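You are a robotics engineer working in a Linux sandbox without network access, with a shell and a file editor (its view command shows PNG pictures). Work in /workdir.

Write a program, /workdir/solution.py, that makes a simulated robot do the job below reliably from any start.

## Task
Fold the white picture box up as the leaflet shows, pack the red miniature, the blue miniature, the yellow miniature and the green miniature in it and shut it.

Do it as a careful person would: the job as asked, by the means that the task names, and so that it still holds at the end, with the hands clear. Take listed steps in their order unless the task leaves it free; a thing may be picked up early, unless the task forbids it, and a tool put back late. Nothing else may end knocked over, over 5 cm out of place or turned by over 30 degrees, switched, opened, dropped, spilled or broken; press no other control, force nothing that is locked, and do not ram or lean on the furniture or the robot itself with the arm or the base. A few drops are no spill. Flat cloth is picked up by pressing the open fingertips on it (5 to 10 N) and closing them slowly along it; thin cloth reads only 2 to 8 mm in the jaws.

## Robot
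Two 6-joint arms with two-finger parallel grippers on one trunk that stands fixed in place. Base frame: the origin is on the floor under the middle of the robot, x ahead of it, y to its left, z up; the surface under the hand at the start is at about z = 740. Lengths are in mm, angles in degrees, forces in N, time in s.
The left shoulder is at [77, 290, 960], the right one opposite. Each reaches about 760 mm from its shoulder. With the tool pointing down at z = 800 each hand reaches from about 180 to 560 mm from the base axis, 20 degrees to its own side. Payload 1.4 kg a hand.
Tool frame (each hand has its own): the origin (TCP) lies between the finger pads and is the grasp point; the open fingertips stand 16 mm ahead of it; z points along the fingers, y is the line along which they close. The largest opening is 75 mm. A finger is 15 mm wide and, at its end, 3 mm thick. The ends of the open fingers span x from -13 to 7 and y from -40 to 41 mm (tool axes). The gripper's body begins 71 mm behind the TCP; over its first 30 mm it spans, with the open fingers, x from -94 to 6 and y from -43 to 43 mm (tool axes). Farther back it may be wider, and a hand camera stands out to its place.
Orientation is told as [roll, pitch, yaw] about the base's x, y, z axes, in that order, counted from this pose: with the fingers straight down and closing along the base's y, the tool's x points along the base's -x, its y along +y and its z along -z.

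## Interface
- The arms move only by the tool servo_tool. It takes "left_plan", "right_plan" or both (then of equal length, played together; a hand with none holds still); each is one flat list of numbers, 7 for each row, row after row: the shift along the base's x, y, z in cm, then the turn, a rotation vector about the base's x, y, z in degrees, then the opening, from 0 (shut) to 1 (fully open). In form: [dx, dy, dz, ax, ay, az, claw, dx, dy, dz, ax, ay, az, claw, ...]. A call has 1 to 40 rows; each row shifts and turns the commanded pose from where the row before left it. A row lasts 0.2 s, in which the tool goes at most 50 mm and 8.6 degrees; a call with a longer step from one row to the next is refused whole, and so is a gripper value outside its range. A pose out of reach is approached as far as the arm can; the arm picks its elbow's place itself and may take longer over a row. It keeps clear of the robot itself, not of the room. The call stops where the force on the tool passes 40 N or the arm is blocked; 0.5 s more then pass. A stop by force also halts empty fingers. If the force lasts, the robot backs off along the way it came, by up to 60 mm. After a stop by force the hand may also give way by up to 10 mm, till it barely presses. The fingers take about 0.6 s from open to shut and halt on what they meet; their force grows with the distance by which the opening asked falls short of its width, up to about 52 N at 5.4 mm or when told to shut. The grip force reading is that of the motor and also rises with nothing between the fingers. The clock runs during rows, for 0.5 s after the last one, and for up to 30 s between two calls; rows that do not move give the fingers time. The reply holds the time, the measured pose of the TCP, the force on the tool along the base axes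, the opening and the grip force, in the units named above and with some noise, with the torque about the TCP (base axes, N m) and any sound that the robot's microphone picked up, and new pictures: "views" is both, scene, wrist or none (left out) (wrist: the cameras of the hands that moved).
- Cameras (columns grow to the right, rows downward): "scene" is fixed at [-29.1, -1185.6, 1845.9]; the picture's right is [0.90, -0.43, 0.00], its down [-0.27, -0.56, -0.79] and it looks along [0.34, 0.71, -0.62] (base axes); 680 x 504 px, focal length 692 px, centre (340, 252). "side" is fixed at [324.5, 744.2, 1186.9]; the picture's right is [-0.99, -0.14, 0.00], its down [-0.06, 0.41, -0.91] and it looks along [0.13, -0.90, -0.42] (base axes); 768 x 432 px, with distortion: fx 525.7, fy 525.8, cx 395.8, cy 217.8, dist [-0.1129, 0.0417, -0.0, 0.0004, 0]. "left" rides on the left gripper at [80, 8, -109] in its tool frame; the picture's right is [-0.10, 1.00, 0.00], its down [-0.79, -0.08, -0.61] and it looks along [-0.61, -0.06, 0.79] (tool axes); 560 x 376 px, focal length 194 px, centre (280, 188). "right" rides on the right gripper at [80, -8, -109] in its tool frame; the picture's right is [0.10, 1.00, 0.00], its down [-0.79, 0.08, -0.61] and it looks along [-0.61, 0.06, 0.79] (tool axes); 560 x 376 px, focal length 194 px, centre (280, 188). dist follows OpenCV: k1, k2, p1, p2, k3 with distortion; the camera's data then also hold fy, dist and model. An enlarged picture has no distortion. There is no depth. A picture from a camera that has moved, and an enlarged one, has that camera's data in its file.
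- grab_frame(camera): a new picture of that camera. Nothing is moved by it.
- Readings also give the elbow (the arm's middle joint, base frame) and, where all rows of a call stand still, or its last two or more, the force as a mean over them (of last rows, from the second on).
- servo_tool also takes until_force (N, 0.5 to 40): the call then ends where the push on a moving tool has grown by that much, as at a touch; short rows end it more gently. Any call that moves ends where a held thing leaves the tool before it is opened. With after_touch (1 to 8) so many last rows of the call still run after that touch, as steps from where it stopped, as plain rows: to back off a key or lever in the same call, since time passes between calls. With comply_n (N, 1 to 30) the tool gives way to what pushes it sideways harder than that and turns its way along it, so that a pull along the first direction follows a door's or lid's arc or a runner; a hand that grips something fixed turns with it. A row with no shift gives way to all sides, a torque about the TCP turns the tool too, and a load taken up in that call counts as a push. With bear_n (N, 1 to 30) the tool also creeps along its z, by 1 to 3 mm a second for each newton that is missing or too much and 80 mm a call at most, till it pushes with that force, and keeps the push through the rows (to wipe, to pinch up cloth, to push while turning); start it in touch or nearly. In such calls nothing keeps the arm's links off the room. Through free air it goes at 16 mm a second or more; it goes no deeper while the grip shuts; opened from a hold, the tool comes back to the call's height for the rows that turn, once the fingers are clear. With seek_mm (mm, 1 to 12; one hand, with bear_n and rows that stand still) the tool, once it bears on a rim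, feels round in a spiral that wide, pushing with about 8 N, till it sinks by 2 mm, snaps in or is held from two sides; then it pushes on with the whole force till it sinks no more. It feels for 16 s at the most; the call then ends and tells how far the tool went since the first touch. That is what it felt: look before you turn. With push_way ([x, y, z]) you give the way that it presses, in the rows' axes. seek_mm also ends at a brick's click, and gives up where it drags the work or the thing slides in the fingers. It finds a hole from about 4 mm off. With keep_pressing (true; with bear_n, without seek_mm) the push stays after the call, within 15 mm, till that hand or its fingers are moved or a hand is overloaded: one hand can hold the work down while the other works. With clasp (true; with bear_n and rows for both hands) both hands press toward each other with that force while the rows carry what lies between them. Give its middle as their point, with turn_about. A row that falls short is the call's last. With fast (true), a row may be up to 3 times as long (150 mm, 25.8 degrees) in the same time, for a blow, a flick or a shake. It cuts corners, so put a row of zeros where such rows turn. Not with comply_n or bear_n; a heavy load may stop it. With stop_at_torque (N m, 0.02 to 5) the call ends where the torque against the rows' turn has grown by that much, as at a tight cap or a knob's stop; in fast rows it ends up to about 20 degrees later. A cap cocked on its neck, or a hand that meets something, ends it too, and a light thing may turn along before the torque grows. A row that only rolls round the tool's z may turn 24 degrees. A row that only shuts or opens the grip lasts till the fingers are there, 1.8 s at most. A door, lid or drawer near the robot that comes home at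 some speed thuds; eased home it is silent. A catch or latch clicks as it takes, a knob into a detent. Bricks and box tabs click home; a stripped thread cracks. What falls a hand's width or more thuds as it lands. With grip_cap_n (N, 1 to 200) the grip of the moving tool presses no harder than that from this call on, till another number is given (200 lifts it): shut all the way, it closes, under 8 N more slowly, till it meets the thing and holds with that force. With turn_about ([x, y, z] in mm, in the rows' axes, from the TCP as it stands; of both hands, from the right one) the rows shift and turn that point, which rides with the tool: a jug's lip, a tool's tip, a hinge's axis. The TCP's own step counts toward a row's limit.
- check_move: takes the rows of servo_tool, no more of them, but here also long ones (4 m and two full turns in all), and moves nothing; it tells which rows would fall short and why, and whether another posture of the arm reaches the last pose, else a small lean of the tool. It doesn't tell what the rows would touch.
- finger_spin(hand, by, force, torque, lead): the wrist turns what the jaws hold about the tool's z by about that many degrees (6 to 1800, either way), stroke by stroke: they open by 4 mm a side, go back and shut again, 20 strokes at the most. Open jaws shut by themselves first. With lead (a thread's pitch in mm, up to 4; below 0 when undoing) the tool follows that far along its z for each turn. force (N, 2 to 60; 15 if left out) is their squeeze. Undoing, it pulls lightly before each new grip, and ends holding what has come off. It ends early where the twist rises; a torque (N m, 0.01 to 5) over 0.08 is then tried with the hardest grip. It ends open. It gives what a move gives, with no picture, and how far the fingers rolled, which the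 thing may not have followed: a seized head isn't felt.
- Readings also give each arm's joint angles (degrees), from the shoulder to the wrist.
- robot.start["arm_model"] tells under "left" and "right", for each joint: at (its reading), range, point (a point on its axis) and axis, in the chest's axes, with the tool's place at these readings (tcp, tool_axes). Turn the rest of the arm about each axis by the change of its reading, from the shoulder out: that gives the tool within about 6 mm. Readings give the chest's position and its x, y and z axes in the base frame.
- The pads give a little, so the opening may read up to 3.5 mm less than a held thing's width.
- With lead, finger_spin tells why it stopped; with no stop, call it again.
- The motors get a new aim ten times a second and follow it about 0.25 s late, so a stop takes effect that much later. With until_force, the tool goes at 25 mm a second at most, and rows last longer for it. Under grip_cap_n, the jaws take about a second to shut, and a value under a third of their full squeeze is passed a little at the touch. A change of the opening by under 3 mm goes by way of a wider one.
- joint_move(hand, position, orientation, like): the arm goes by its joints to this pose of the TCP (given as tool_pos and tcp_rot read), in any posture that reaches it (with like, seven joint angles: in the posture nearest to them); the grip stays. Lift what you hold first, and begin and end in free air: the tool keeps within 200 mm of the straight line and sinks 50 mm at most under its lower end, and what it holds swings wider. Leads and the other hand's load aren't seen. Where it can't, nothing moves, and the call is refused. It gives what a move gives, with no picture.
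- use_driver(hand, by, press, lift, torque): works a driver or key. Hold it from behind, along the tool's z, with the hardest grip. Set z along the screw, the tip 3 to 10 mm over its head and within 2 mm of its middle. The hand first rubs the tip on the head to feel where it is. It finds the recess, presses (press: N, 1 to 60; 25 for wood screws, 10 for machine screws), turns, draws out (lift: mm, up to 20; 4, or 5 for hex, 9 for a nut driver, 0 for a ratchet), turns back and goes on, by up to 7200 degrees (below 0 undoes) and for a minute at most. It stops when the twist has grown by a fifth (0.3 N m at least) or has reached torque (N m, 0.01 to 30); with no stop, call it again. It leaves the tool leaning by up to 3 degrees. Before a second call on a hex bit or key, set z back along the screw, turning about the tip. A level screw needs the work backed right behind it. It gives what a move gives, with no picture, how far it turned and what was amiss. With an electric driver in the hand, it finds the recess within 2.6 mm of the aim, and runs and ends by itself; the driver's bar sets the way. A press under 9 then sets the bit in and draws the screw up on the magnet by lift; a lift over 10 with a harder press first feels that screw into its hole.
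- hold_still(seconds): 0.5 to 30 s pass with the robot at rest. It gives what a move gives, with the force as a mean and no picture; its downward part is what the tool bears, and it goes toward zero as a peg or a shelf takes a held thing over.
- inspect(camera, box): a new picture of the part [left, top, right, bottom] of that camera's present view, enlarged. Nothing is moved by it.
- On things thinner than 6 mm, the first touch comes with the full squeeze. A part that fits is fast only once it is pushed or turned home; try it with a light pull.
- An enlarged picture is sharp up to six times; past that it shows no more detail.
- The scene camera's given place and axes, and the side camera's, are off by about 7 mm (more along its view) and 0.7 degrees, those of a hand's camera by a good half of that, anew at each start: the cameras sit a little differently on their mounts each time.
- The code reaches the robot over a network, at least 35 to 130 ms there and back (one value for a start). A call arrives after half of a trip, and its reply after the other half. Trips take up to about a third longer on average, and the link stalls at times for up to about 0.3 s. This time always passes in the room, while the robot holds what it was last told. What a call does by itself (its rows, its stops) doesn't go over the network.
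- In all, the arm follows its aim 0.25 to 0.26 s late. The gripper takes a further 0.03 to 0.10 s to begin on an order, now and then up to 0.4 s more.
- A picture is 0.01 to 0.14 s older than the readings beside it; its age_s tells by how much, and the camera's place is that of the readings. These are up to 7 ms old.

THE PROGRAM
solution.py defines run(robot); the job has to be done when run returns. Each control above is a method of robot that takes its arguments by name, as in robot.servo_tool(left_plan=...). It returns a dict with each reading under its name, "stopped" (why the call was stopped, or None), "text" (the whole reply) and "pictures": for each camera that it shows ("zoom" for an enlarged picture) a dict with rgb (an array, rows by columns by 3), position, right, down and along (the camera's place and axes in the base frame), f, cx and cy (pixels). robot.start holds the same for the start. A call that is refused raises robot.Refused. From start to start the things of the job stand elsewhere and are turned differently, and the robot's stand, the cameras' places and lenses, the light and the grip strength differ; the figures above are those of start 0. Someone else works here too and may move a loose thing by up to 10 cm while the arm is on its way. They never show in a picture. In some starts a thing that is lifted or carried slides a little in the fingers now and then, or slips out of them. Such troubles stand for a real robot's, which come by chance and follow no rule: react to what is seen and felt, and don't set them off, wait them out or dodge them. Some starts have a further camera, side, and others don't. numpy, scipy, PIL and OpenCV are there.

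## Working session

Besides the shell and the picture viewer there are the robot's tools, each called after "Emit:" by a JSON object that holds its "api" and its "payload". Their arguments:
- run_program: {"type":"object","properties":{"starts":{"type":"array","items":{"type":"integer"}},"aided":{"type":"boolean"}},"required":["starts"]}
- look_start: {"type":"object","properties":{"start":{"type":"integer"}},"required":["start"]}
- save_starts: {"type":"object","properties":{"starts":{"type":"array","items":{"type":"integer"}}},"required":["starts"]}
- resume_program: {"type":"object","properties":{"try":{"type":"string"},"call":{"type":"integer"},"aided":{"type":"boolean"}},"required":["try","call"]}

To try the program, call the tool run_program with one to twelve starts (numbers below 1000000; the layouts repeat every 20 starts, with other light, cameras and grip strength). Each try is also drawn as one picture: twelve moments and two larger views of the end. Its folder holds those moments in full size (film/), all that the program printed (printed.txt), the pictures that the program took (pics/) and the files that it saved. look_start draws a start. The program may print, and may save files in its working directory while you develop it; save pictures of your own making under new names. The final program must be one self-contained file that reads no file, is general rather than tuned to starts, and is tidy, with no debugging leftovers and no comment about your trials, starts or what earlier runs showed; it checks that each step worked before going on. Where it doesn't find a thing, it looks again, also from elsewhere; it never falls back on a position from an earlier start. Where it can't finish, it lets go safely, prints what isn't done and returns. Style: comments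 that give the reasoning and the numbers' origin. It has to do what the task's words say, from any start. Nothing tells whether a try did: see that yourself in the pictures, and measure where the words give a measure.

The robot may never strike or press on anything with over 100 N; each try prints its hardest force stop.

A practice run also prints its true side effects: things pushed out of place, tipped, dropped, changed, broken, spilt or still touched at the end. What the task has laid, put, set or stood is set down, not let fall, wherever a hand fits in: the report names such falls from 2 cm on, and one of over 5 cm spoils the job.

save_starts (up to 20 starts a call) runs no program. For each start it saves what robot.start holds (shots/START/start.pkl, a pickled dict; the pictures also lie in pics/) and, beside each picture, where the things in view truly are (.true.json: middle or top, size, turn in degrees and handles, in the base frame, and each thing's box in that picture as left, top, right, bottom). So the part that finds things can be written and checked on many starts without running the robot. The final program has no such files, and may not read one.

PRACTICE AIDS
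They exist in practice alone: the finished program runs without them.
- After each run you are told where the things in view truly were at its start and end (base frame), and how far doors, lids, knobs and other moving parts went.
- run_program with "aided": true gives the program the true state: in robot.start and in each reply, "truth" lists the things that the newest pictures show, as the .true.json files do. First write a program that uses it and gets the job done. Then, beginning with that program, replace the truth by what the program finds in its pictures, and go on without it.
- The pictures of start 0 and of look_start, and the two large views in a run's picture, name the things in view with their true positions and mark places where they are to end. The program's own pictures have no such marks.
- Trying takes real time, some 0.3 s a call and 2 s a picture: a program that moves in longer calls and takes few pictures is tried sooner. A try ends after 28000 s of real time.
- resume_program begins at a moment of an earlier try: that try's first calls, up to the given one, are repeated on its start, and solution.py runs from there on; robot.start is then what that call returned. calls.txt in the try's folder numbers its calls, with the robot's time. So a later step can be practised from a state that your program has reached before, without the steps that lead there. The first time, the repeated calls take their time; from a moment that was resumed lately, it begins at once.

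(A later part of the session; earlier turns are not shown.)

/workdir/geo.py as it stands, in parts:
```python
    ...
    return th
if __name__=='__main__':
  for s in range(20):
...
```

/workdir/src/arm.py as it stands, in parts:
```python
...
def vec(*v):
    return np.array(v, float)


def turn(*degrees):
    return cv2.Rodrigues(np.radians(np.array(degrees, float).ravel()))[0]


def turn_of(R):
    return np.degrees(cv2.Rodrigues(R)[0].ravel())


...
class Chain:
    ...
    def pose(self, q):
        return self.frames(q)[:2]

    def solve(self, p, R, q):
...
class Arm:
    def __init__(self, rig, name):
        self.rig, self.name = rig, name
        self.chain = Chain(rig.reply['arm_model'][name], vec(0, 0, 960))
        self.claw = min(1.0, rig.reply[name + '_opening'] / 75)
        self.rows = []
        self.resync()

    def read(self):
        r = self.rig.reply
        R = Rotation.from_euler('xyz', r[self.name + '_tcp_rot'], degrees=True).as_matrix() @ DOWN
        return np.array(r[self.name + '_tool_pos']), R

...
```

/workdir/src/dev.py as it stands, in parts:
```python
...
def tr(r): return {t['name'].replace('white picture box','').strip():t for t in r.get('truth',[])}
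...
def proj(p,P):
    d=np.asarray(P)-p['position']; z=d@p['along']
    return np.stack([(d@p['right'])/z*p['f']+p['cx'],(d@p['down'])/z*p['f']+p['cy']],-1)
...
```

Emit:
{"api": "run_program", "payload": {"starts": [0,1,9,13,14,17], "aided": true}}

```text
start 0: the program ran to its end; ended at 160 s after 39 calls; force stops 0; side effects: none; picture: runs/016_start0/film.png
truly, at the start (base frame, mm): white picture box middle [405.0, 65.0, 741.0], turned -173.0 degrees; red miniature middle [628.0, -98.0, 754.0], turned 94.0 degrees; white picture box inside top [406.0, 64.0, 743.0], turned -173.0 degrees; blue miniature middle [626.0, -16.0, 754.0], turned 89.0 degrees; yellow miniature middle [624.0, 66.0, 754.0], turned 92.0 degrees; green miniature middle [622.0, 148.0, 754.0], turned 88.0 degrees; white picture box right front ear middle [281.0, 168.0, 741.0], turned to 0.0 degrees (shut 90.0, open 0.0); white picture box right side middle [295.0, 52.0, 741.0], turned to 0.0 degrees (shut 90.0, open 0.0); white picture box front wall middle [391.0, 181.0, 741.0], turned to -0.0 degrees (shut 90.0, open 0.0); white picture box wall top middle [388.0, 204.0, 741.0], turned to 0.0 degrees (shut 90.0, open 0.0); white picture box inner wall middle [386.0, 226.0, 741.0], turned to 0.0 degrees (shut 90.0, open 0.0); white picture box right back ear middle [310.0, -63.0, 741.0], turned to 0.0 degrees (shut 90.0, open 0.0); white picture box right lid wing middle [332.0, -175.0, 741.0], turned to 0.0 degrees (shut 90.0, open 0.0); white picture box back wall middle [420.0, -50.0, 741.0], turned to -0.0 degrees (shut 90.0, open 0.0); white picture box left front ear middle [501.0, 196.0, 741.0], turned to 0.0 degrees (shut 90.0, open 0.0); white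 picture box left side middle [516.0, 79.0, 741.0], turned to 0.0 degrees (shut 90.0, open 0.0)
truly, at the end (base frame, mm): white picture box middle [405.0, 65.0, 741.0], turned -173.0 degrees; red miniature middle [628.0, -98.0, 754.0], turned 94.0 degrees; white picture box inside top [406.0, 64.0, 743.0], turned -173.0 degrees; blue miniature middle [626.0, -16.0, 754.0], turned 89.0 degrees; yellow miniature middle [624.0, 66.0, 754.0], turned 92.0 degrees; green miniature middle [622.0, 148.0, 754.0], turned 88.0 degrees; white picture box inner wall middle [386.0, 226.0, 741.0], turned to 0.0 degrees (shut 90.0, open 0.0); white picture box right front ear middle [281.0, 168.0, 741.0], turned to 0.0 degrees (shut 90.0, open 0.0); white picture box right lid wing middle [332.0, -175.0, 741.0], turned to 0.0 degrees (shut 90.0, open 0.0); white picture box lid flap middle [446.0, -266.0, 741.0], turned to 0.0 degrees (shut 90.0, open 0.0); white picture box wall top middle [388.0, 204.0, 741.0], turned to 0.0 degrees (shut 90.0, open 0.0); white picture box front wall middle [391.0, 181.0, 741.0], turned to -0.0 degrees (shut 90.0, open 0.0); white picture box lid middle [433.0, -160.0, 741.0], turned to 0.0 degrees (shut 90.0, open 0.0); white picture box left front ear middle [501.0, 196.0, 741.0], turned to 0.0 degrees (shut 90.0, open 0.0); white picture box right back ear middle [310.0, -63.0, 741.0], turned to 0.0 degrees (shut 90.0, open 0.0); white picture box right side middle [295.0, 52.0, 741.0], turned to 0.0 degrees (shut 90.0, open 0.0)
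truly, parts that move: white picture box right front ear turns from 90 (shut) to 0 (open) degrees: 0 at the start, 0 to 0 on the way, 0 at the end; white picture box right side turns from 90 (shut) to 0 (open) degrees: 0 at the start, 0 to 0 on the way, 0 at the end; white picture box front wall turns from 90 (shut) to 0 (open) degrees: -0 at the start, -0 to -0 on the way, -0 at the end; white picture box wall top turns from 90 (shut) to 0 (open) degrees: 0 at the start, 0 to 0 on the way, 0 at the end; white picture box inner wall turns from 90 (shut) to 0 (open) degrees: 0 at the start, 0 to 0 on the way, 0 at the end; white picture box right back ear turns from 90 (shut) to 0 (open) degrees: 0 at the start, 0 to 0 on the way, 0 at the end; white picture box right lid wing turns from 90 (shut) to 0 (open) degrees: 0 at the start, 0 to 0 on the way, 0 at the end; white picture box back wall turns from 90 (shut) to 0 (open) degrees: -0 at the start, -0 to -0 on the way, -0 at the end

start 1: the program ran to its end; ended at 141 s after 39 calls; force stops 0; side effects: none; picture: runs/016_start1/film.png
truly, at the start (base frame, mm): white picture box middle [299.0, 62.0, 741.0], turned -162.0 degrees; red miniature middle [534.0, 132.0, 754.0], turned -86.0 degrees; white picture box inside top [300.0, 61.0, 743.0], turned -162.0 degrees; blue miniature middle [535.0, 50.0, 754.0], turned -91.0 degrees; yellow miniature middle [537.0, -32.0, 754.0], turned -88.0 degrees; green miniature middle [538.0, -114.0, 754.0], turned -92.0 degrees; white picture box back wall middle [335.0, -48.0, 741.0], turned to -0.0 degrees (shut 90.0, open 0.0); white picture box right back ear middle [229.0, -82.0, 741.0], turned to 0.0 degrees (shut 90.0, open 0.0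); white picture box lid middle [369.0, -154.0, 741.0], turned to 0.0 degrees (shut 90.0, open 0.0); white picture box right lid wing middle [273.0, -188.0, 741.0], turned to 0.0 degrees (shut 90.0, open 0.0); white picture box left back ear middle [440.0, -13.0, 741.0], turned to 0.0 degrees (shut 90.0, open 0.0); white picture box left lid wing middle [467.0, -125.0, 741.0], turned to 0.0 degrees (shut 90.0, open 0.0); white picture box right side middle [193.0, 28.0, 741.0], turned to 0.0 degrees (shut 90.0, open 0.0); white picture box front wall middle [263.0, 173.0, 741.0], turned to -0.0 degrees (shut 90.0, open 0.0); white picture box wall top middle [256.0, 195.0, 741.0], turned to 0.0 degrees (shut 90.0, open 0.0); white picture box inner wall middle [249.0, 216.0, 741.0], turned to 0.0 degrees (shut 90.0, open 0.0)
truly, at the end (base frame, mm): white picture box middle [299.0, 62.0, 741.0], turned -162.0 degrees; red miniature middle [534.0, 132.0, 754.0], turned -86.0 degrees; white picture box inside top [300.0, 61.0, 743.0], turned -162.0 degrees; blue miniature middle [535.0, 50.0, 754.0], turned -91.0 degrees; yellow miniature middle [537.0, -32.0, 754.0], turned -88.0 degrees; green miniature middle [538.0, -114.0, 754.0], turned -92.0 degrees; white picture box inner wall middle [249.0, 216.0, 741.0], turned to 0.0 degrees (shut 90.0, open 0.0); white picture box wall top middle [256.0, 195.0, 741.0], turned to 0.0 degrees (shut 90.0, open 0.0); white picture box right lid wing middle [273.0, -188.0, 741.0], turned to 0.0 degrees (shut 90.0, open 0.0); white picture box lid flap middle [402.0, -255.0, 741.0], turned to 0.0 degrees (shut 90.0, open 0.0); white picture box front wall middle [263.0, 173.0, 741.0], turned to -0.0 degrees (shut 90.0, open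 0.0); white picture box left front ear middle [368.0, 208.0, 741.0], turned to 0.0 degrees (shut 90.0, open 0.0); white picture box right front ear middle [157.0, 140.0, 741.0], turned to 0.0 degrees (shut 90.0, open 0.0); white picture box lid middle [369.0, -154.0, 741.0], turned to 0.0 degrees (shut 90.0, open 0.0); white picture box right back ear middle [229.0, -82.0, 741.0], turned to 0.0 degrees (shut 90.0, open 0.0); white picture box left side middle [405.0, 97.0, 741.0], turned to 0.0 degrees (shut 90.0, open 0.0)
truly, parts that move: white picture box back wall turns from 90 (shut) to 0 (open) degrees: -0 at the start, -0 to -0 on the way, -0 at the end; white picture box right back ear turns from 90 (shut) to 0 (open) degrees: 0 at the start, 0 to 0 on the way, 0 at the end; white picture box lid turns from 90 (shut) to 0 (open) degrees: 0 at the start, 0 to 0 on the way, 0 at the end; white picture box right lid wing turns from 90 (shut) to 0 (open) degrees: 0 at the start, 0 to 0 on the way, 0 at the end; white picture box left back ear turns from 90 (shut) to 0 (open) degrees: 0 at the start, 0 to 0 on the way, 0 at the end; white picture box left lid wing turns from 90 (shut) to 0 (open) degrees: 0 at the start, 0 to 0 on the way, 0 at the end; white picture box right side turns from 90 (shut) to 0 (open) degrees: 0 at the start, 0 to 0 on the way, 0 at the end; white picture box front wall turns from 90 (shut) to 0 (open) degrees: -0 at the start, -0 to -0 on the way, -0 at the end
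  >> stops so far: 1
  >> stopped in row 28 (left hand): the arm was blocked (arm near the robot's body); the commanded pose is now the measured one
  >> stops so far: 1
  >> stops so far: 1
  >> stops so far: 1
  >> stops so far: 1
  >> stops so far: 1
  >> stops so far: 1
  >> stops so far: 1
  >> stops so far: 1
  >> stops so far: 1
  >> stops so far: 1
  >> stops so far: 1
  >> stops so far: 1
  >> stops so far: 1
  >> stops so far: 1
  >> stops so far: 1
  >> stops so far: 1
  >> stops so far: 1
  >> stops so far: 1
  >> stops so far: 1
  >> stops so far: 1
  >> stops so far: 1
  >> stops so far: 1
  >> stops so far: 1
  >> stops so far: 1
  >> stops so far: 1
  >> stops so far: 1
  >> stops so far: 1
  >> stops so far: 1
  >> stops so far: 1
  >> stops so far: 1
  >> stops so far: 1

start 9: the program ran to its end; ended at 147 s after 39 calls; force stops 0; side effects: none; picture: runs/016_start9/film.png
truly, at the start (base frame, mm): white picture box middle [303.0, 6.0, 741.0], turned 178.0 degrees; red miniature middle [537.0, 141.0, 754.0], turned -91.0 degrees; white picture box inside top [303.0, 4.0, 743.0], turned 178.0 degrees; blue miniature middle [532.0, 59.0, 754.0], turned -96.0 degrees; yellow miniature middle [526.0, -22.0, 754.0], turned -93.0 degrees; green miniature middle [521.0, -104.0, 754.0], turned -97.0 degrees; white picture box front wall middle [306.0, 122.0, 741.0], turned to -0.0 degrees (shut 90.0, open 0.0); white picture box wall top middle [307.0, 145.0, 741.0], turned to 0.0 degrees (shut 90.0, open 0.0); white picture box inner wall middle [308.0, 167.0, 741.0], turned to 0.0 degrees (shut 90.0, open 0.0); white picture box left front ear middle [417.0, 120.0, 741.0], turned to 0.0 degrees (shut 90.0, open 0.0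); white picture box right front ear middle [195.0, 126.0, 741.0], turned to 0.0 degrees (shut 90.0, open 0.0); white picture box left side middle [414.0, 2.0, 741.0], turned to 0.0 degrees (shut 90.0, open 0.0); white picture box right side middle [192.0, 9.0, 741.0], turned to 0.0 degrees (shut 90.0, open 0.0); white picture box back wall middle [299.0, -110.0, 741.0], turned to -0.0 degrees (shut 90.0, open 0.0); white picture box right back ear middle [188.0, -106.0, 741.0], turned to 0.0 degrees (shut 90.0, open 0.0); white picture box lid middle [296.0, -221.0, 741.0], turned to 0.0 degrees (shut 90.0, open 0.0)
truly, at the end (base frame, mm): white picture box middle [303.0, 6.0, 741.0], turned 178.0 degrees; red miniature middle [537.0, 141.0, 754.0], turned -91.0 degrees; white picture box inside top [303.0, 4.0, 743.0], turned 178.0 degrees; blue miniature middle [532.0, 59.0, 754.0], turned -96.0 degrees; yellow miniature middle [526.0, -22.0, 754.0], turned -93.0 degrees; green miniature middle [521.0, -104.0, 754.0], turned -97.0 degrees; white picture box lid flap middle [293.0, -328.0, 741.0], turned to 0.0 degrees (shut 90.0, open 0.0); white picture box right lid wing middle [194.0, -221.0, 741.0], turned to 0.0 degrees (shut 90.0, open 0.0); white picture box lid middle [296.0, -221.0, 741.0], turned to 0.0 degrees (shut 90.0, open 0.0); white picture box left lid wing middle [398.0, -227.0, 741.0], turned to 0.0 degrees (shut 90.0, open 0.0); white picture box inner wall middle [308.0, 167.0, 741.0], turned to 0.0 degrees (shut 90.0, open 0.0); white picture box wall top middle [307.0, 145.0, 741.0], turned to 0.0 degrees (shut 90.0, open 0.0); white picture box right front ear middle [195.0, 126.0, 741.0], turned to 0.0 degrees (shut 90.0, open 0.0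); white picture box front wall middle [306.0, 122.0, 741.0], turned to -0.0 degrees (shut 90.0, open 0.0); white picture box right back ear middle [188.0, -106.0, 741.0], turned to 0.0 degrees (shut 90.0, open 0.0); white picture box back wall middle [299.0, -110.0, 741.0], turned to -0.0 degrees (shut 90.0, open 0.0)
truly, parts that move: white picture box front wall turns from 90 (shut) to 0 (open) degrees: -0 at the start, -0 to -0 on the way, -0 at the end; white picture box wall top turns from 90 (shut) to 0 (open) degrees: 0 at the start, 0 to 0 on the way, 0 at the end; white picture box inner wall turns from 90 (shut) to 0 (open) degrees: 0 at the start, 0 to 0 on the way, 0 at the end; white picture box left front ear turns from 90 (shut) to 0 (open) degrees: 0 at the start, 0 to 0 on the way, 0 at the end; white picture box right front ear turns from 90 (shut) to 0 (open) degrees: 0 at the start, 0 to 0 on the way, 0 at the end; white picture box left side turns from 90 (shut) to 0 (open) degrees: 0 at the start, 0 to 0 on the way, 0 at the end; white picture box right side turns from 90 (shut) to 0 (open) degrees: 0 at the start, 0 to 0 on the way, 0 at the end; white picture box back wall turns from 90 (shut) to 0 (open) degrees: -0 at the start, -0 to -0 on the way, -0 at the end
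  >> left hand out of reach, approached as far as the arm can: row 10 (row 10: the arm would meet the robot's body; short by 4.0 mm and 2.0 degrees)

start 13: the program ran to its end; ended at 141 s after 39 calls; force stops 0; side effects: none; picture: runs/016_start13/film.png
truly, at the start (base frame, mm): white picture box middle [309.0, 164.0, 741.0], turned 158.0 degrees; red miniature middle [543.0, 68.0, 754.0], turned -90.0 degrees; white picture box inside top [308.0, 163.0, 743.0], turned 158.0 degrees; blue miniature middle [538.0, -14.0, 754.0], turned -95.0 degrees; yellow miniature middle [534.0, -96.0, 754.0], turned -92.0 degrees; green miniature middle [529.0, -177.0, 754.0], turned -96.0 degrees; white picture box left lid wing middle [319.0, -87.0, 741.0], turned to 0.0 degrees (shut 90.0, open 0.0); white picture box lid flap middle [186.0, -146.0, 741.0], turned to 0.0 degrees (shut 90.0, open 0.0); white picture box lid middle [225.0, -47.0, 741.0], turned to 0.0 degrees (shut 90.0, open 0.0); white picture box left back ear middle [369.0, 16.0, 741.0], turned to 0.0 degrees (shut 90.0, open 0.0); white picture box back wall middle [266.0, 56.0, 741.0], turned to -0.0 degrees (shut 90.0, open 0.0); white picture box right back ear middle [163.0, 98.0, 741.0], turned to 0.0 degrees (shut 90.0, open 0.0); drying board middle [536.0, -55.0, 743.0], turned -93.0 degrees; white picture box right side middle [205.0, 205.0, 741.0], turned to 0.0 degrees (shut 90.0, open 0.0); white picture box right lid wing middle [129.0, -12.0, 741.0], turned to 0.0 degrees (shut 90.0, open 0.0); white picture box left side middle [412.0, 123.0, 741.0], turned to 0.0 degrees (shut 90.0, open 0.0)
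truly, at the end (base frame, mm): white picture box middle [309.0, 164.0, 741.0], turned 158.0 degrees; red miniature middle [543.0, 68.0, 754.0], turned -90.0 degrees; white picture box inside top [308.0, 163.0, 743.0], turned 158.0 degrees; blue miniature middle [538.0, -14.0, 754.0], turned -95.0 degrees; yellow miniature middle [534.0, -96.0, 754.0], turned -92.0 degrees; green miniature middle [529.0, -177.0, 754.0], turned -96.0 degrees; white picture box right front ear middle [249.0, 314.0, 741.0], turned to 0.0 degrees (shut 90.0, open 0.0); white picture box inner wall middle [368.0, 315.0, 741.0], turned to 0.0 degrees (shut 90.0, open 0.0); white picture box wall top middle [360.0, 294.0, 741.0], turned to 0.0 degrees (shut 90.0, open 0.0); white picture box front wall middle [351.0, 272.0, 741.0], turned to -0.0 degrees (shut 90.0, open 0.0); white picture box right side middle [205.0, 205.0, 741.0], turned to 0.0 degrees (shut 90.0, open 0.0); white picture box lid flap middle [186.0, -146.0, 741.0], turned to 0.0 degrees (shut 90.0, open 0.0); white picture box left front ear middle [455.0, 233.0, 741.0], turned to 0.0 degrees (shut 90.0, open 0.0); inkpot middle [333.0, -710.0, 767.0], turned -70.0 degrees; white picture box right back ear middle [163.0, 98.0, 741.0], turned to 0.0 degrees (shut 90.0, open 0.0); white picture box left lid wing middle [319.0, -87.0, 741.0], turned to 0.0 degrees (shut 90.0, open 0.0)
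truly, parts that move: white picture box left lid wing turns from 90 (shut) to 0 (open) degrees: 0 at the start, 0 to 0 on the way, 0 at the end; white picture box lid flap turns from 90 (shut) to 0 (open) degrees: 0 at the start, 0 to 0 on the way, 0 at the end; white picture box lid turns from 90 (shut) to 0 (open) degrees: 0 at the start, 0 to 0 on the way, 0 at the end; white picture box left back ear turns from 90 (shut) to 0 (open) degrees: 0 at the start, 0 to 0 on the way, 0 at the end; white picture box back wall turns from 90 (shut) to 0 (open) degrees: -0 at the start, -0 to -0 on the way, -0 at the end; white picture box right back ear turns from 90 (shut) to 0 (open) degrees: 0 at the start, 0 to 0 on the way, 0 at the end; white picture box right side turns from 90 (shut) to 0 (open) degrees: 0 at the start, 0 to 0 on the way, 0 at the end; white picture box right lid wing turns from 90 (shut) to 0 (open) degrees: 0 at the start, 0 to 0 on the way, 0 at the end
  >> left hand out of reach, approached as far as the arm can: row 13 (row 13: the arm would meet the robot's body; short by 2.0 mm and 4.0 degrees)
  >> stops so far: 1
  >> stopped in row 20 (right hand): the arm was blocked (arm near the robot's body); the commanded pose is now the measured one
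  >> right hand out of reach, approached as far as the arm can: row 3 (row 3: the arm would meet the robot's body; short by 4.0 mm and 5.0 degrees)
  >> stops so far: 1
  >> stops so far: 2
  >> stopped in row 5 (right hand): the arm was blocked (arm near the robot's body); the commanded pose is now the measured one
  >> stops so far: 2
  >> stops so far: 2
  >> stops so far: 2
  >> stops so far: 2
  >> stops so far: 2
  >> stops so far: 2
  >> stops so far: 2
  >> stops so far: 2
  >> stops so far: 2
  >> stops so far: 2
  >> stops so far: 2
  >> stops so far: 2
  >> stops so far: 2

start 14: the program ran to its end; ended at 134 s after 39 calls; force stops 0; side effects: none; picture: runs/016_start14/film.png
truly, at the start (base frame, mm): white picture box middle [307.0, -116.0, 741.0], turned -166.0 degrees; red miniature middle [560.0, 106.0, 754.0], turned -98.0 degrees; white picture box inside top [307.0, -117.0, 743.0], turned -166.0 degrees; blue miniature middle [545.0, 25.0, 754.0], turned -103.0 degrees; yellow miniature middle [531.0, -56.0, 754.0], turned -100.0 degrees; green miniature middle [516.0, -136.0, 754.0], turned -104.0 degrees; white picture box inner wall middle [267.0, 41.0, 741.0], turned to 0.0 degrees (shut 90.0, open 0.0); white picture box wall top middle [272.0, 19.0, 741.0], turned to 0.0 degrees (shut 90.0, open 0.0); white picture box left front ear middle [385.0, 26.0, 741.0], turned to 0.0 degrees (shut 90.0, open 0.0); white picture box front wall middle [278.0, -3.0, 741.0], turned to -0.0 degrees (shut 90.0, open 0.0); white picture box back wall middle [336.0, -228.0, 741.0], turned to -0.0 degrees (shut 90.0, open 0.0); white picture box right side middle [199.0, -143.0, 741.0], turned to 0.0 degrees (shut 90.0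, open 0.0); white picture box right back ear middle [228.0, -255.0, 741.0], turned to 0.0 degrees (shut 90.0, open 0.0); white picture box right front ear middle [170.0, -29.0, 741.0], turned to 0.0 degrees (shut 90.0, open 0.0); white picture box left side middle [415.0, -88.0, 741.0], turned to 0.0 degrees (shut 90.0, open 0.0); white picture box left back ear middle [443.0, -200.0, 741.0], turned to 0.0 degrees (shut 90.0, open 0.0)
truly, at the end (base frame, mm): white picture box middle [307.0, -116.0, 741.0], turned -166.0 degrees; red miniature middle [560.0, 106.0, 754.0], turned -98.0 degrees; white picture box inside top [307.0, -117.0, 743.0], turned -166.0 degrees; blue miniature middle [545.0, 25.0, 754.0], turned -103.0 degrees; yellow miniature middle [531.0, -56.0, 754.0], turned -100.0 degrees; green miniature middle [516.0, -136.0, 754.0], turned -104.0 degrees; white picture box right lid wing middle [265.0, -364.0, 741.0], turned to 0.0 degrees (shut 90.0, open 0.0); white picture box right back ear middle [228.0, -255.0, 741.0], turned to 0.0 degrees (shut 90.0, open 0.0); white picture box lid middle [363.0, -336.0, 741.0], turned to 0.0 degrees (shut 90.0, open 0.0); white picture box lid flap middle [390.0, -439.0, 741.0], turned to 0.0 degrees (shut 90.0, open 0.0); white picture box back wall middle [336.0, -228.0, 741.0], turned to -0.0 degrees (shut 90.0, open 0.0); white picture box left lid wing middle [463.0, -313.0, 741.0], turned to 0.0 degrees (shut 90.0, open 0.0); white picture box right side middle [199.0, -143.0, 741.0], turned to 0.0 degrees (shut 90.0, open 0.0); white picture box left back ear middle [443.0, -200.0, 741.0], turned to 0.0 degrees (shut 90.0, open 0.0); white picture box inner wall middle [267.0, 41.0, 741.0],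 turned to 0.0 degrees (shut 90.0, open 0.0); white picture box left side middle [415.0, -88.0, 741.0], turned to 0.0 degrees (shut 90.0, open 0.0)
truly, parts that move: white picture box inner wall turns from 90 (shut) to 0 (open) degrees: 0 at the start, 0 to 0 on the way, 0 at the end; white picture box wall top turns from 90 (shut) to 0 (open) degrees: 0 at the start, 0 to 0 on the way, 0 at the end; white picture box left front ear turns from 90 (shut) to 0 (open) degrees: 0 at the start, 0 to 0 on the way, 0 at the end; white picture box front wall turns from 90 (shut) to 0 (open) degrees: -0 at the start, -0 to -0 on the way, -0 at the end; white picture box back wall turns from 90 (shut) to 0 (open) degrees: -0 at the start, -0 to -0 on the way, -0 at the end; white picture box right side turns from 90 (shut) to 0 (open) degrees: 0 at the start, 0 to 0 on the way, 0 at the end; white picture box right back ear turns from 90 (shut) to 0 (open) degrees: 0 at the start, 0 to 0 on the way, 0 at the end; white picture box right front ear turns from 90 (shut) to 0 (open) degrees: 0 at the start, 0 to 0 on the way, 0 at the end
  >> left hand out of reach, approached as far as the arm can: row 6 (row 6: the arm would meet the robot's body; short by 17.0 mm and 4.0 degrees)
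  >> left hand out of reach, approached as far as the arm can: row 13 (row 13: joint 4 at its end (1 is at the shoulder); short by 6.0 mm and 2.0 degrees)

start 17: the program ran to its end; ended at 149 s after 39 calls; force stops 0; side effects: none; picture: runs/016_start17/film.png
truly, at the start (base frame, mm): white picture box middle [396.0, 97.0, 741.0], turned -178.0 degrees; red miniature middle [594.0, 114.0, 754.0], turned -93.0 degrees; white picture box inside top [396.0, 95.0, 743.0], turned -178.0 degrees; blue miniature middle [586.0, 32.0, 754.0], turned -98.0 degrees; yellow miniature middle [578.0, -49.0, 754.0], turned -95.0 degrees; green miniature middle [570.0, -131.0, 754.0], turned -99.0 degrees; white picture box lid middle [404.0, -131.0, 741.0], turned to 0.0 degrees (shut 90.0, open 0.0); white picture box right lid wing middle [302.0, -137.0, 741.0], turned to 0.0 degrees (shut 90.0, open 0.0); white picture box lid flap middle [407.0, -237.0, 741.0], turned to 0.0 degrees (shut 90.0, open 0.0); white picture box left lid wing middle [505.0, -130.0, 741.0], turned to 0.0 degrees (shut 90.0, open 0.0); white picture box back wall middle [400.0, -20.0, 741.0], turned to -0.0 degrees (shut 90.0, open 0.0); white picture box right side middle [285.0, 93.0, 741.0], turned to 0.0 degrees (shut 90.0, open 0.0); white picture box right back ear middle [289.0, -22.0, 741.0], turned to 0.0 degrees (shut 90.0, open 0.0); white picture box right front ear middle [282.0, 210.0, 741.0], turned to 0.0 degrees (shut 90.0, open 0.0); white picture box front wall middle [393.0, 213.0, 741.0], turned to -0.0 degrees (shut 90.0, open 0.0); white picture box wall top middle [392.0, 236.0, 741.0], turned to 0.0 degrees (shut 90.0, open 0.0)
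truly, at the end (base frame, mm): white picture box middle [396.0, 97.0, 741.0], turned -178.0 degrees; red miniature middle [594.0, 114.0, 754.0], turned -93.0 degrees; white picture box inside top [396.0, 95.0, 743.0], turned -178.0 degrees; blue miniature middle [586.0, 32.0, 754.0], turned -98.0 degrees; yellow miniature middle [578.0, -49.0, 754.0], turned -95.0 degrees; green miniature middle [570.0, -131.0, 754.0], turned -99.0 degrees; white picture box right front ear middle [282.0, 210.0, 741.0], turned to 0.0 degrees (shut 90.0, open 0.0); white picture box inner wall middle [391.0, 258.0, 741.0], turned to 0.0 degrees (shut 90.0, open 0.0); white picture box wall top middle [392.0, 236.0, 741.0], turned to 0.0 degrees (shut 90.0, open 0.0); white picture box lid flap middle [407.0, -237.0, 741.0], turned to 0.0 degrees (shut 90.0, open 0.0); white picture box front wall middle [393.0, 213.0, 741.0], turned to -0.0 degrees (shut 90.0, open 0.0); white picture box right lid wing middle [302.0, -137.0, 741.0], turned to 0.0 degrees (shut 90.0, open 0.0); white picture box right side middle [285.0, 93.0, 741.0], turned to 0.0 degrees (shut 90.0, open 0.0); white picture box lid middle [404.0, -131.0, 741.0], turned to 0.0 degrees (shut 90.0, open 0.0); white picture box left front ear middle [503.0, 217.0, 741.0], turned to 0.0 degrees (shut 90.0, open 0.0); white picture box right back ear middle [289.0, -22.0, 741.0], turned to 0.0 degrees (shut 90.0, open 0.0)
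truly, parts that move: white picture box lid turns from 90 (shut) to 0 (open) degrees: 0 at the start, 0 to 0 on the way, 0 at the end; white picture box right lid wing turns from 90 (shut) to 0 (open) degrees: 0 at the start, 0 to 0 on the way, 0 at the end; white picture box lid flap turns from 90 (shut) to 0 (open) degrees: 0 at the start, 0 to 0 on the way, 0 at the end; white picture box left lid wing turns from 90 (shut) to 0 (open) degrees: 0 at the start, 0 to 0 on the way, 0 at the end; white picture box back wall turns from 90 (shut) to 0 (open) degrees: -0 at the start, -0 to -0 on the way, -0 at the end; white picture box right side turns from 90 (shut) to 0 (open) degrees: 0 at the start, 0 to 0 on the way, 0 at the end; white picture box right back ear turns from 90 (shut) to 0 (open) degrees: 0 at the start, 0 to 0 on the way, 0 at the end; white picture box right front ear turns from 90 (shut) to 0 (open) degrees: 0 at the start, 0 to 0 on the way, 0 at the end
```

```bash
cd /workdir
python3 - <<'E'
import pickle,cv2,numpy as np
ims=[]
for s in (0,1,9,13,14,17):
    d=pickle.load(open(f'/workdir/runs/016_start{s}/cal.pkl','rb'))
    row=[]
    for k in (1,8,20,30):
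        e=d['log'][k]; row.append(cv2.resize(e['reply']['pictures'][e['hand']]['rgb'],(350,235),interpolation=cv2.INTER_AREA))
    ims.append(np.hstack(row))
cv2.imwrite('/tmp/a.png',np.vstack(ims)[...,::-1])
E
```

```text
(no output)
```

View /tmp/a.png

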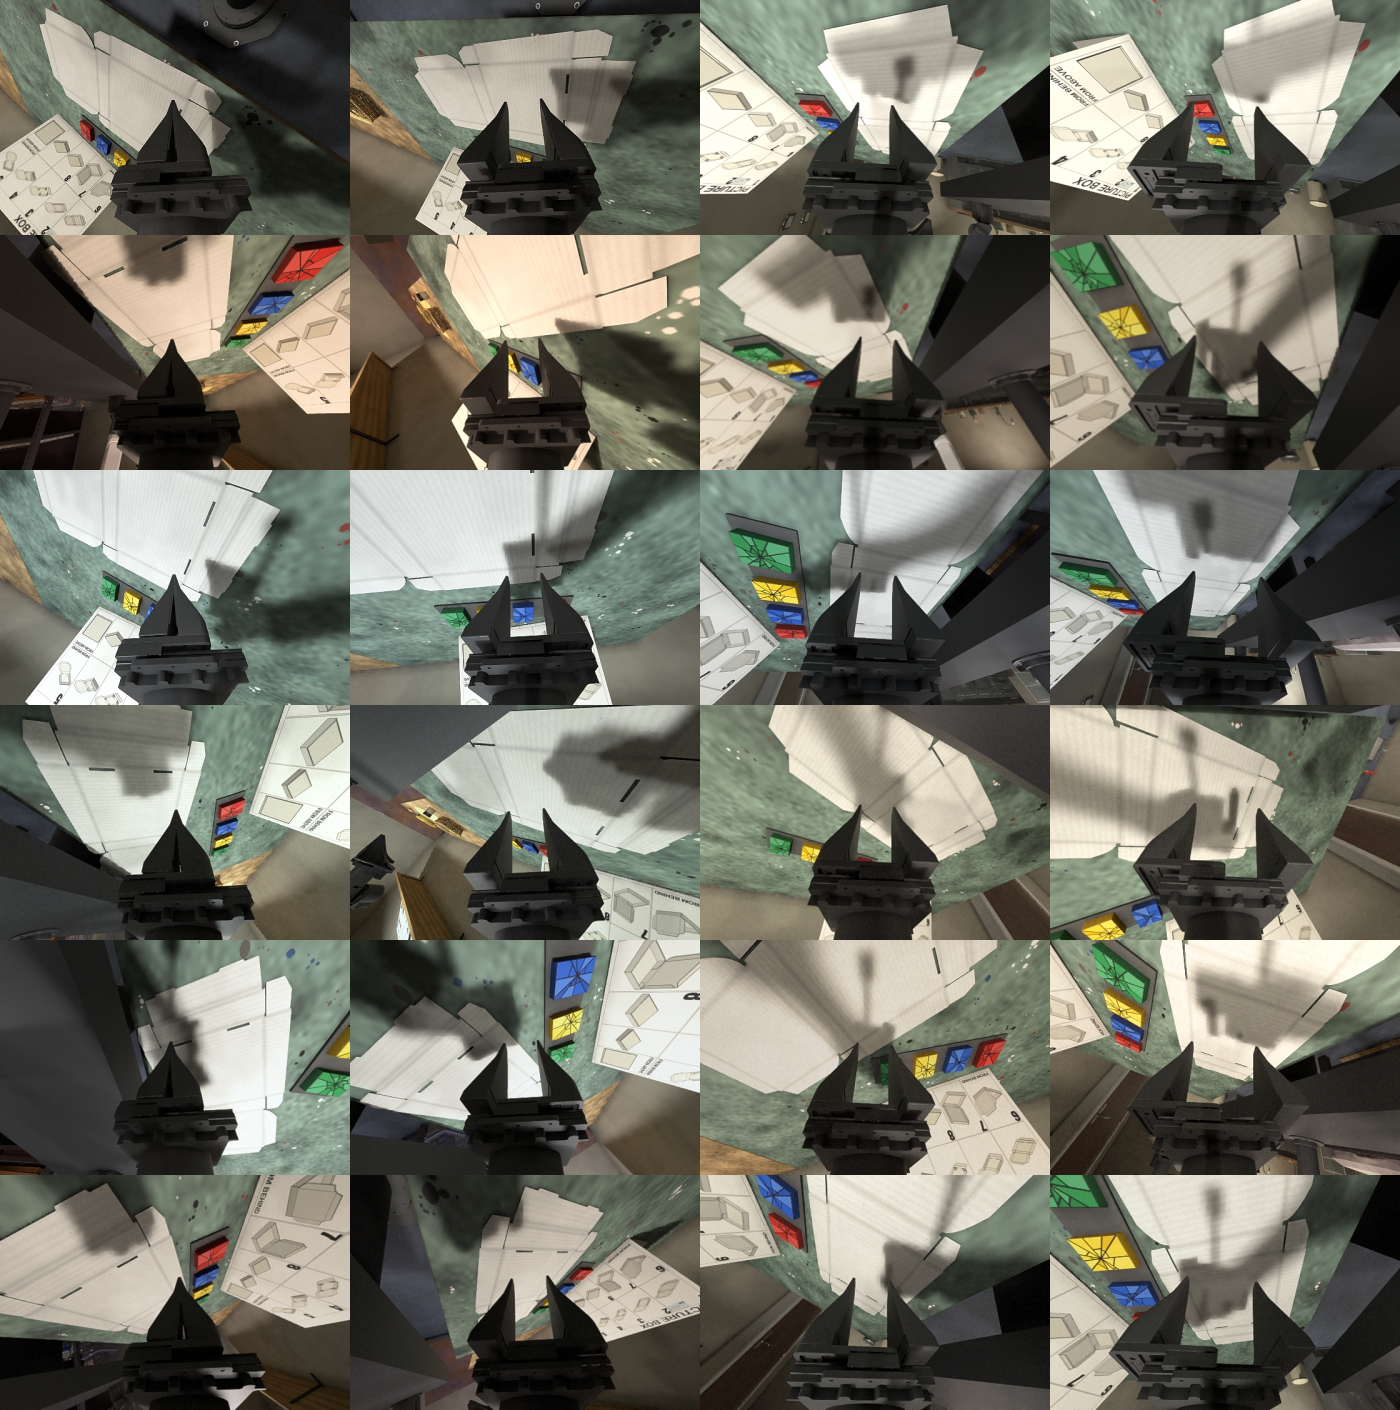

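```bash
cd /workdir; cat > src/box.py <<'E'


TABLE = 740.0
CARD = 2.8


def mirrored(half):
    return half + [(-x, y) for x, y in half[::-1]]


def flipped(outline, side):
    return [(side * x, y) for x, y in outline]


def blank_panels():
    panels = [('base', None, (0, 0), (0, 1), mirrored([(91.5, -96.5), (91.5, 96.5)])),
              ('front', 'base', (0, 96.5), (0, 1), mirrored([(92.5, 96.5), (92.5, 135.7)])),
              ('top', 'front', (0, 135.7), (0, 1), mirrored([(88, 135.7), (88, 142.6)])),
              ('inner', 'top', (0, 142.6), (0, 1),
               mirrored([(88, 142.6), (85.5, 179), (67, 179), (67, 181.7), (33, 181.7), (33, 179)])),
              ('back', 'base', (0, -96.5), (0, -1), mirrored([(91.5, -135.5), (91.5, -96.5)])),
              ('lid', 'back', (0, -135.5), (0, -1), mirrored([(87.5, -318.4), (87.5, -135.5)])),
              ('flap', 'lid', (0, -318.4), (0, -1), mirrored([(70.5, -351), (82, -318.4)]))]
    for side, mark in ((1, '+'), (-1, '-')):
        panels += [
            ('side' + mark, 'base', (side * 91.5, 0), (side, 0),
             flipped([(91.5, -93.5), (130.5, -93.5), (130.5, 93.5), (91.5, 93.5)], side)),
            ('ear' + mark, 'side' + mark, (0, 93.5), (0, 1),
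             flipped([(94.5, 93.5), (128.5, 93.5), (128.5, 123.5), (118.5, 143.5), (94.5, 143.5)], side)),
            ('heel' + mark, 'side' + mark, (0, -93.5), (0, -1),
             flipped([(94.5, -93.5), (128.5, -93.5), (128.5, -120), (118.5, -140), (94.5, -140)], side)),
            ('wing' + mark, 'lid', (side * 87.5, 0), (side, 0),
             flipped([(87.5, -142), (100, -147), (112, -160), (118, -176), (118, -302), (87.5, -313)], side))]
    return panels


class Blank:
    def __init__(self):
        panels = blank_panels()
        self.names = [p[0] for p in panels]
        self.parent = [self.names.index(p[1]) if p[1] else -1 for p in panels]
        self.pivot = np.array([[*p[2], CARD / 2] for p in panels])
        self.axis = np.array([[p[3][1], -p[3][0], 0] for p in panels], float)
        self.outline = []
        for p in panels:
            o = np.array(p[4], float)
            self.outline.append(o if cv2.contourArea(o.astype(np.float32), True) > 0 else o[::-1])
        self.moves = np.eye(len(panels), dtype=bool)
        for i, parent in enumerate(self.parent):
            if parent >= 0:
                self.moves[i] |= self.moves[parent]
        self.moves[:, 0] = False
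        rims = [(i, o) for i, o in enumerate(self.outline)]
        rims += [(0, vec((x - 18, 87.7), (x - 18, 92.3), (x + 18, 92.3), (x + 18, 87.7))) for x in (-50, 50)]
        owner, spot, along = [], [], []
        for i, o in rims:
            for a, b in zip(o, np.roll(o, -1, 0)):
                n = max(1, round(np.linalg.norm(b - a) / 4))
                way = (b - a) / np.linalg.norm(b - a)
                for s in (np.arange(n) + 0.5) / n:
                    beyond = a + (b - a) * s + vec(way[1], -way[0]) * 1.2
                    if not any(self.covers(k, beyond[None])[0] for k in range(len(panels)) if k != i):
                        owner.append(i), spot.append(a + (b - a) * s), along.append([*way, 0])
        self.owner, self.spot, self.along = np.array(owner), np.array(spot), np.array(along)

    def covers(self, i, xy):
        a = self.outline[i]
        b = np.roll(a, -1, 0)
        x, y = xy[:, :1], xy[:, 1:2]
        crosses = (a[:, 1] > y) != (b[:, 1] > y)
        at = a[:, 0] + (y - a[:, 1]) * (b[:, 0] - a[:, 0]) / (b[:, 1] - a[:, 1] + 1e-9)
        return (crosses & (x < at)).sum(1) % 2 == 1

    def frames(self, pose, angles):
        R, t = np.empty((len(self.names), 3, 3)), np.empty((len(self.names), 3))
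        R[0], t[0] = turn(0, 0, pose[2]), vec(pose[0], pose[1], TABLE)
        for i in range(1, len(self.names)):
            k = self.parent[i]
            R[i] = R[k] @ turn(self.axis[i] * angles[i])
            t[i] = t[k] + (R[k] - R[i]) @ self.pivot[i]
        return R, t

    def rim(self, R, t, eye):
        local = np.einsum('kji,kj->ki', R, eye - t)
        height = np.where(local[:, 2] > CARD / 2, CARD, 0.0)
        o = self.owner
        points = np.einsum('nij,nj->ni', R[o], np.c_[self.spot, height[o]]) + t[o]
        along = np.einsum('nij,nj->ni', R[o], self.along) * np.where(height[o] > 0, 1, -1)[:, None]
        return points, along

    def hidden(self, R, t, eye, points, owner):
        out = np.zeros(len(points), bool)
        for i in range(len(self.names)):
            a, b = R[i].T @ (eye - t[i]), (points - t[i]) @ R[i]
            s = (CARD / 2 - a[2]) / (b[:, 2] - a[2] + 1e-9)
            some = (s > 0) & (s < 1) & (owner != i) & ~out
            out[some] = self.covers(i, a[:2] + (b[some, :2] - a[:2]) * s[some, None])
        return out


BLANK = Blank()


class View:
    def __init__(self, picture):
        self.rgb = picture['rgb']
        self.eye = np.array(picture['position'], float)
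        self.R = Rotation.from_matrix(np.c_[picture['right'], picture['down'], picture['along']]).as_matrix()
        self.f, self.centre = picture['f'], vec(picture['cx'] - 0.5, picture['cy'] - 0.5)
        self.red = cv2.GaussianBlur(self.rgb[..., 0].astype(np.float32), (0, 0), 0.7)
        self.free = np.ones(self.red.shape, np.uint8)

    def project(self, points):
        c = (np.asarray(points) - self.eye) @ self.R
        return c[..., :2] / np.maximum(c[..., 2:], 1e-3) * self.f + self.centre

    def sample(self, image, uv):
        uv = np.clip(uv, -10, 10000).astype(np.float32)
        return cv2.remap(image, uv[..., 0], uv[..., 1], cv2.INTER_LINEAR, borderMode=cv2.BORDER_REPLICATE)

    def shows(self, uv):
        h, w = self.free.shape
        ok = (uv > 2).all(1) & (uv[:, 0] < w - 3) & (uv[:, 1] < h - 3)
        ok[ok] = self.free[uv[ok, 1].astype(int), uv[ok, 0].astype(int)] > 0
        return ok

    def edges(self, R, t, sigma):
        points, along = BLANK.rim(R, t, self.eye)
        uv = self.project(points)
        keep = np.flatnonzero(self.shows(uv))
        keep = keep[~BLANK.hidden(R, t, self.eye, points[keep], BLANK.owner[keep])]
        if not len(keep):
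            return None
        points, uv = points[keep], uv[keep]
        run = self.project(points + along[keep]) - uv
        length = np.linalg.norm(run, axis=1)
        out = np.c_[-run[:, 1], run[:, 0]] / length[:, None]
        reach = int(2.5 * sigma + 3) * 2
        steps = np.arange(-reach - 4, reach + 5) / 2
        line = self.sample(self.red, uv[:, None] + out[:, None] * steps[:, None])
        drop = (line[:, 2:-6] - line[:, 6:-2])
        peak = (drop >= np.roll(drop, 1, 1)) & (drop > np.roll(drop, -1, 1))
        peak[:, [0, -1]] = False
        bend = np.minimum(np.roll(drop, 1, 1) + np.roll(drop, -1, 1) - 2 * drop, -1e-3)
        place = steps[4:-4] - np.clip((np.roll(drop, -1, 1) - np.roll(drop, 1, 1)) / (2 * bend), -.5, .5) / 2
        strength = np.clip((drop / (line[:, :-8] + 15) - 0.06) / 0.15, 0, 1) * peak
        weight = strength * np.exp(-0.5 * (place / sigma) ** 2)
        total = weight.sum(1)
        miss = (weight * place).sum(1) / (total + 1e-9)
        trust = total / (total + 0.3) * np.minimum(1, length * 2)
        c = (points - self.eye) @ self.R
        slope = np.c_[out, -(out * c[:, :2]).sum(1) / c[:, 2]] * (self.f / c[:, 2:]) @ self.R.T
        return keep, points, slope, miss, trust
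E
cat > /tmp/fit1.py <<'E'
import pickle,sys,time
exec(open('/workdir/src/arm.py').read()+open('/workdir/src/box.py').read()+open('/workdir/src/dev.py').read())
np.set_printoptions(precision=1,suppress=True,linewidth=170)
def mask(v,op):
    m=np.ones(v.red.shape,np.uint8)
    cv2.fillPoly(m,[np.array([(150,376),(150,250),(200,200),(280-op*.75-12,155),(280+op*.75+12,155),(360,200),(410,250),(410,376)],np.int32)],0); v.free=m
def fit(v,pose,ang,sig=(14,10,7,5,3.5,2.5,1.5,1,1,.8)):
    R,t=BLANK.frames(pose,ang); e0,R0=v.eye.copy(),v.R.copy()
    for s in sig:
      for it in range(2):
        keep,P,sl,miss,w=v.edges(R,t,s)
        J=-np.c_[sl,np.cross(P-v.eye,sl)*np.pi/180]
        x=np.r_[v.eye-e0,turn_of(v.R@R0.T)]; pr=1/vec(12,12,12,4,4,4)**2
        H=J.T@(J*w[:,None])/s**2/4+np.diag(pr)
        d=np.linalg.solve(H,J.T@(w*miss)/s**2/4-pr*x)
        v.eye=v.eye+d[:3]; v.R=turn(d[3:])@v.R
    return H,w,miss,P
def draw(v,pose,ang,k=2):
    im=cv2.resize(v.rgb,None,fx=k,fy=k,interpolation=cv2.INTER_CUBIC); R,t=BLANK.frames(pose,ang)
    keep,P,sl,miss,w=v.edges(R,t,1)
    for u,ww in zip(v.project(P),w): cv2.circle(im,tuple(np.round((u+.5)*k-.5).astype(int)),1,(255,0,0) if ww<.4 else (0,0,255),-1)
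    return im
if __name__=='__main__':
  res={}; ims=[]
  for s in (0,1,9,13,14,17):
    d=pickle.load(open(f'/workdir/runs/016_start{s}/cal.pkl','rb')); t=tr(d['start'])['']; pose=vec(*t['centre'][:2],t['yaw']+180); res[s]=[]
    for k,e in enumerate(d['log']):
        h=e['hand']; v=View(e['reply']['pictures'][h]); mask(v,e['reply'][h+'_opening']); e0,R0=v.eye.copy(),v.R.copy()
        t0=time.time(); H,w,miss,P=fit(v,pose,np.zeros(15))
        sd=np.sqrt(np.diag(np.linalg.inv(H)))
        res[s].append(dict(eye=v.eye,R=v.R,H=H,q=(w>.4).mean(),n=(w>.4).sum()))
        if s==0: print(k,h[0],v.eye-e0,turn_of(v.R@R0.T),'sd',sd[:3],len(w),'%.2f rms %.2f mean %.2f t%.2f'%((w>.4).mean(),np.sqrt((w*miss**2).sum()/w.sum()),(w*miss).sum()/w.sum(),time.time()-t0))
        if k in(1,20): ims.append(draw(v,pose,np.zeros(15),1))
    print(s,np.round([r['q']*100 for r in res[s]]).astype(int))
  pickle.dump(res,open('/tmp/res.pkl','wb'))
  cv2.imwrite('/tmp/a.png',np.vstack([np.hstack(ims[i:i+3]) for i in (0,3,6,9)])[...,::-1])
E
python3 /tmp/fit1.py
```

```text
0 l [-7.7  2.1 -6.8] [ 0.  -5.1 -0.5] sd [0.8 0.8 1.2] 316 0.92 rms 0.27 mean -0.04 t0.03
1 l [-6.9  3.7 -7.2] [-0.7 -4.6 -0.8] sd [0.5 0.8 1.1] 358 0.98 rms 0.29 mean -0.09 t0.03
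2 l [-5.2  5.  -7.4] [-0.7 -4.3 -0.9] sd [1.8 0.8 0.9] 226 0.98 rms 0.28 mean -0.07 t0.02
3 l [-2.  -1.6 -7. ] [-0.8 -4.8 -0.9] sd [0.8 0.4 0.8] 333 0.86 rms 0.28 mean -0.05 t0.03
4 l [-5.4 -8.4 -2.2] [-2.3 -2.9 -1.3] sd [2.  2.3 2. ] 237 0.99 rms 0.28 mean -0.08 t0.02
5 l [-7.8 -9.4 -2.2] [-2.5 -3.3 -1.4] sd [2.3 0.9 0.7] 308 0.93 rms 0.27 mean -0.07 t0.03
6 l [ 2.7 -2.7 -2.9] [-0.1 -4.8 -1. ] sd [1.  0.4 0.6] 356 0.77 rms 0.28 mean -0.09 t0.03
7 l [-6.9  3.3 -4.5] [-1.3 -4.2 -0.8] sd [0.6 0.7 0.6] 328 1.00 rms 0.27 mean -0.02 t0.03
8 l [-4.3  0.9 -8.3] [-1.5 -4.2 -1.2] sd [0.9 0.7 0.8] 360 0.99 rms 0.25 mean -0.03 t0.03
9 l [ 1.7 -5.1  3.8] [-0.4 -4.6 -1.2] sd [0.7 0.3 0.6] 382 0.77 rms 0.32 mean -0.06 t0.03
10 l [-2.  -2.1  0.3] [-1.8 -2.5 -1.1] sd [0.3 0.8 0.7] 484 0.90 rms 0.28 mean -0.05 t0.03
11 l [ -4.4 -10.4   0.7] [-2.5 -3.2 -1.4] sd [2.  1.4 0.6] 181 0.97 rms 0.24 mean -0.07 t0.02
12 l [-2.5 -1.6 -8.3] [-1.4 -4.6 -1.1] sd [1.5 0.7 0.6] 267 0.99 rms 0.28 mean -0.07 t0.03
13 l [-6.1 -7.9 -5.6] [-3.2 -2.5 -0.9] sd [1.4 0.7 0.4] 220 0.99 rms 0.24 mean -0.05 t0.02
14 l [-7.2  3.6 -4.1] [-1.8 -3.2 -1.4] sd [1.2 1.2 0.7] 282 1.00 rms 0.26 mean -0.05 t0.02
15 l [-1.4 -1.7 -7.1] [-1.7 -3.7 -1.4] sd [1.4 0.6 1.1] 323 0.94 rms 0.27 mean -0.03 t0.03
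16 l [-7.6  3.9 -1.8] [-1.7 -3.3 -1.1] sd [0.7 1.1 0.9] 320 1.00 rms 0.29 mean -0.10 t0.03
17 l [-2.9 -7.3  1.7] [-1.5 -4.4 -1.2] sd [1.2 0.7 1. ] 258 0.95 rms 0.27 mean -0.08 t0.02
18 r [ 0.2 -0.2 -3.7] [-1.1 -0.3  0.4] sd [1.3 1.1 0.6] 291 0.99 rms 0.27 mean -0.02 t0.03
19 r [ 1.4 -0.7  4. ] [-1.   0.7  0.7] sd [0.9 0.9 1.3] 272 0.97 rms 0.30 mean -0.03 t0.02
20 r [ 1.8 -2.   1.2] [-0.7  0.3  0.6] sd [1.1 0.7 1. ] 206 0.94 rms 0.30 mean -0.02 t0.02
21 r [-0.9 -1.6  1.8] [-0.9  0.2  0.4] sd [0.8 0.8 0.8] 415 0.93 rms 0.32 mean -0.07 t0.03
22 r [ 2.1 -2.   0.8] [-1.   0.1  0.4] sd [1.  1.3 1.7] 246 0.98 rms 0.32 mean -0.07 t0.03
23 r [3.4 0.1 0.6] [-1.4 -0.   0.3] sd [3.6 2.1 2.5] 143 0.99 rms 0.19 mean -0.02 t0.02
24 r [-2.  -0.1 -4.3] [-1.3 -0.5  0.5] sd [0.5 0.8 0.7] 367 0.95 rms 0.27 mean -0.04 t0.03
25 r [0.6 1.6 0.7] [-1.3 -0.1  0.5] sd [2.  1.2 0.7] 149 0.99 rms 0.20 mean -0.02 t0.02
26 r [-1.  -1.3 -2.4] [-0.8 -0.1  0.6] sd [1.2 0.8 0.8] 259 0.99 rms 0.26 mean -0.02 t0.02
27 r [1.4 0.7 2.3] [-1.2  0.6  0.6] sd [1.8 0.8 0.8] 241 0.97 rms 0.31 mean -0.03 t0.02
28 r [ 1.1 -0.1  0.6] [-1.1 -0.2  0.8] sd [1.8 0.9 0.7] 266 0.89 rms 0.33 mean -0.09 t0.02
29 r [ 0.1 -1.3  0.6] [-0.8 -0.2  0.4] sd [0.7 0.7 1.2] 180 0.94 rms 0.33 mean -0.08 t0.02
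30 r [ 2.2 -3.6  0.7] [-0.7  0.7  0.4] sd [2.7 1.3 0.9] 261 0.81 rms 0.34 mean 0.00 t0.02
31 r [-0.8 -1.7  1.5] [-0.9 -0.1  0.4] sd [1.4 1.1 0.9] 291 0.99 rms 0.28 mean -0.08 t0.03
32 r [ 2.2 -3.   1.1] [-0.8  0.4  0.4] sd [1.2 0.6 0.6] 347 0.92 rms 0.35 mean -0.06 t0.03
33 r [ 4.3 -2.8  0.7] [-0.2  0.5  1. ] sd [3.2 2.3 1.8] 135 0.87 rms 0.23 mean 0.01 t0.02
34 r [ 0.6 -1.8 -2.6] [-1.2 -0.4  0.4] sd [1.7 1.3 0.8] 204 0.99 rms 0.29 mean 0.02 t0.02
35 r [0.5 0.3 0.8] [-1.1  0.   0.7] sd [2.4 1.2 0.9] 257 0.90 rms 0.35 mean -0.11 t0.03
0 [ 92  98  98  86  99  93  77 100  99  77  90  97  99  99 100  94 100  95  99  97  94  93  98  99  95  99  99  97  89  94  81  99  92  87  99  90]
1 [98 89 99 91 98 89 89 85 86 98 91 90 94 98 94 88 80 99 90 62 94 83 93 88 80 64 65 77 95 89 86 60 81 87 80 94]
9 [ 92 100 100  96  99  99  87  99  98  96 100  83  58 100  99  99  87  99  88  97  97  97  97  99  96  98  98  92  98  97  78 100  97  85  95  98]
13 [ 74 100  83  93  78  78  86  90  68  82  99 100  96  79  98  85  58  89  74  59  87  50  59  59  79  98  97  95  99  98  95  66  65  96  91  79]
14 [ 94 100  99  98  99  96  98  97  97  93  99  98  93  98  99  92 100  97  97  96  98  98 100  99  97  71  96  82  94  99  97  98  91  99  99  90]
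17 [ 95  99  89  96 100  99  99  94  93  95  90 100  96 100  99  95  88  99  74  99  91  97  95  95  99  91  99  93  98  98  94  96  98  98  88  98]
```

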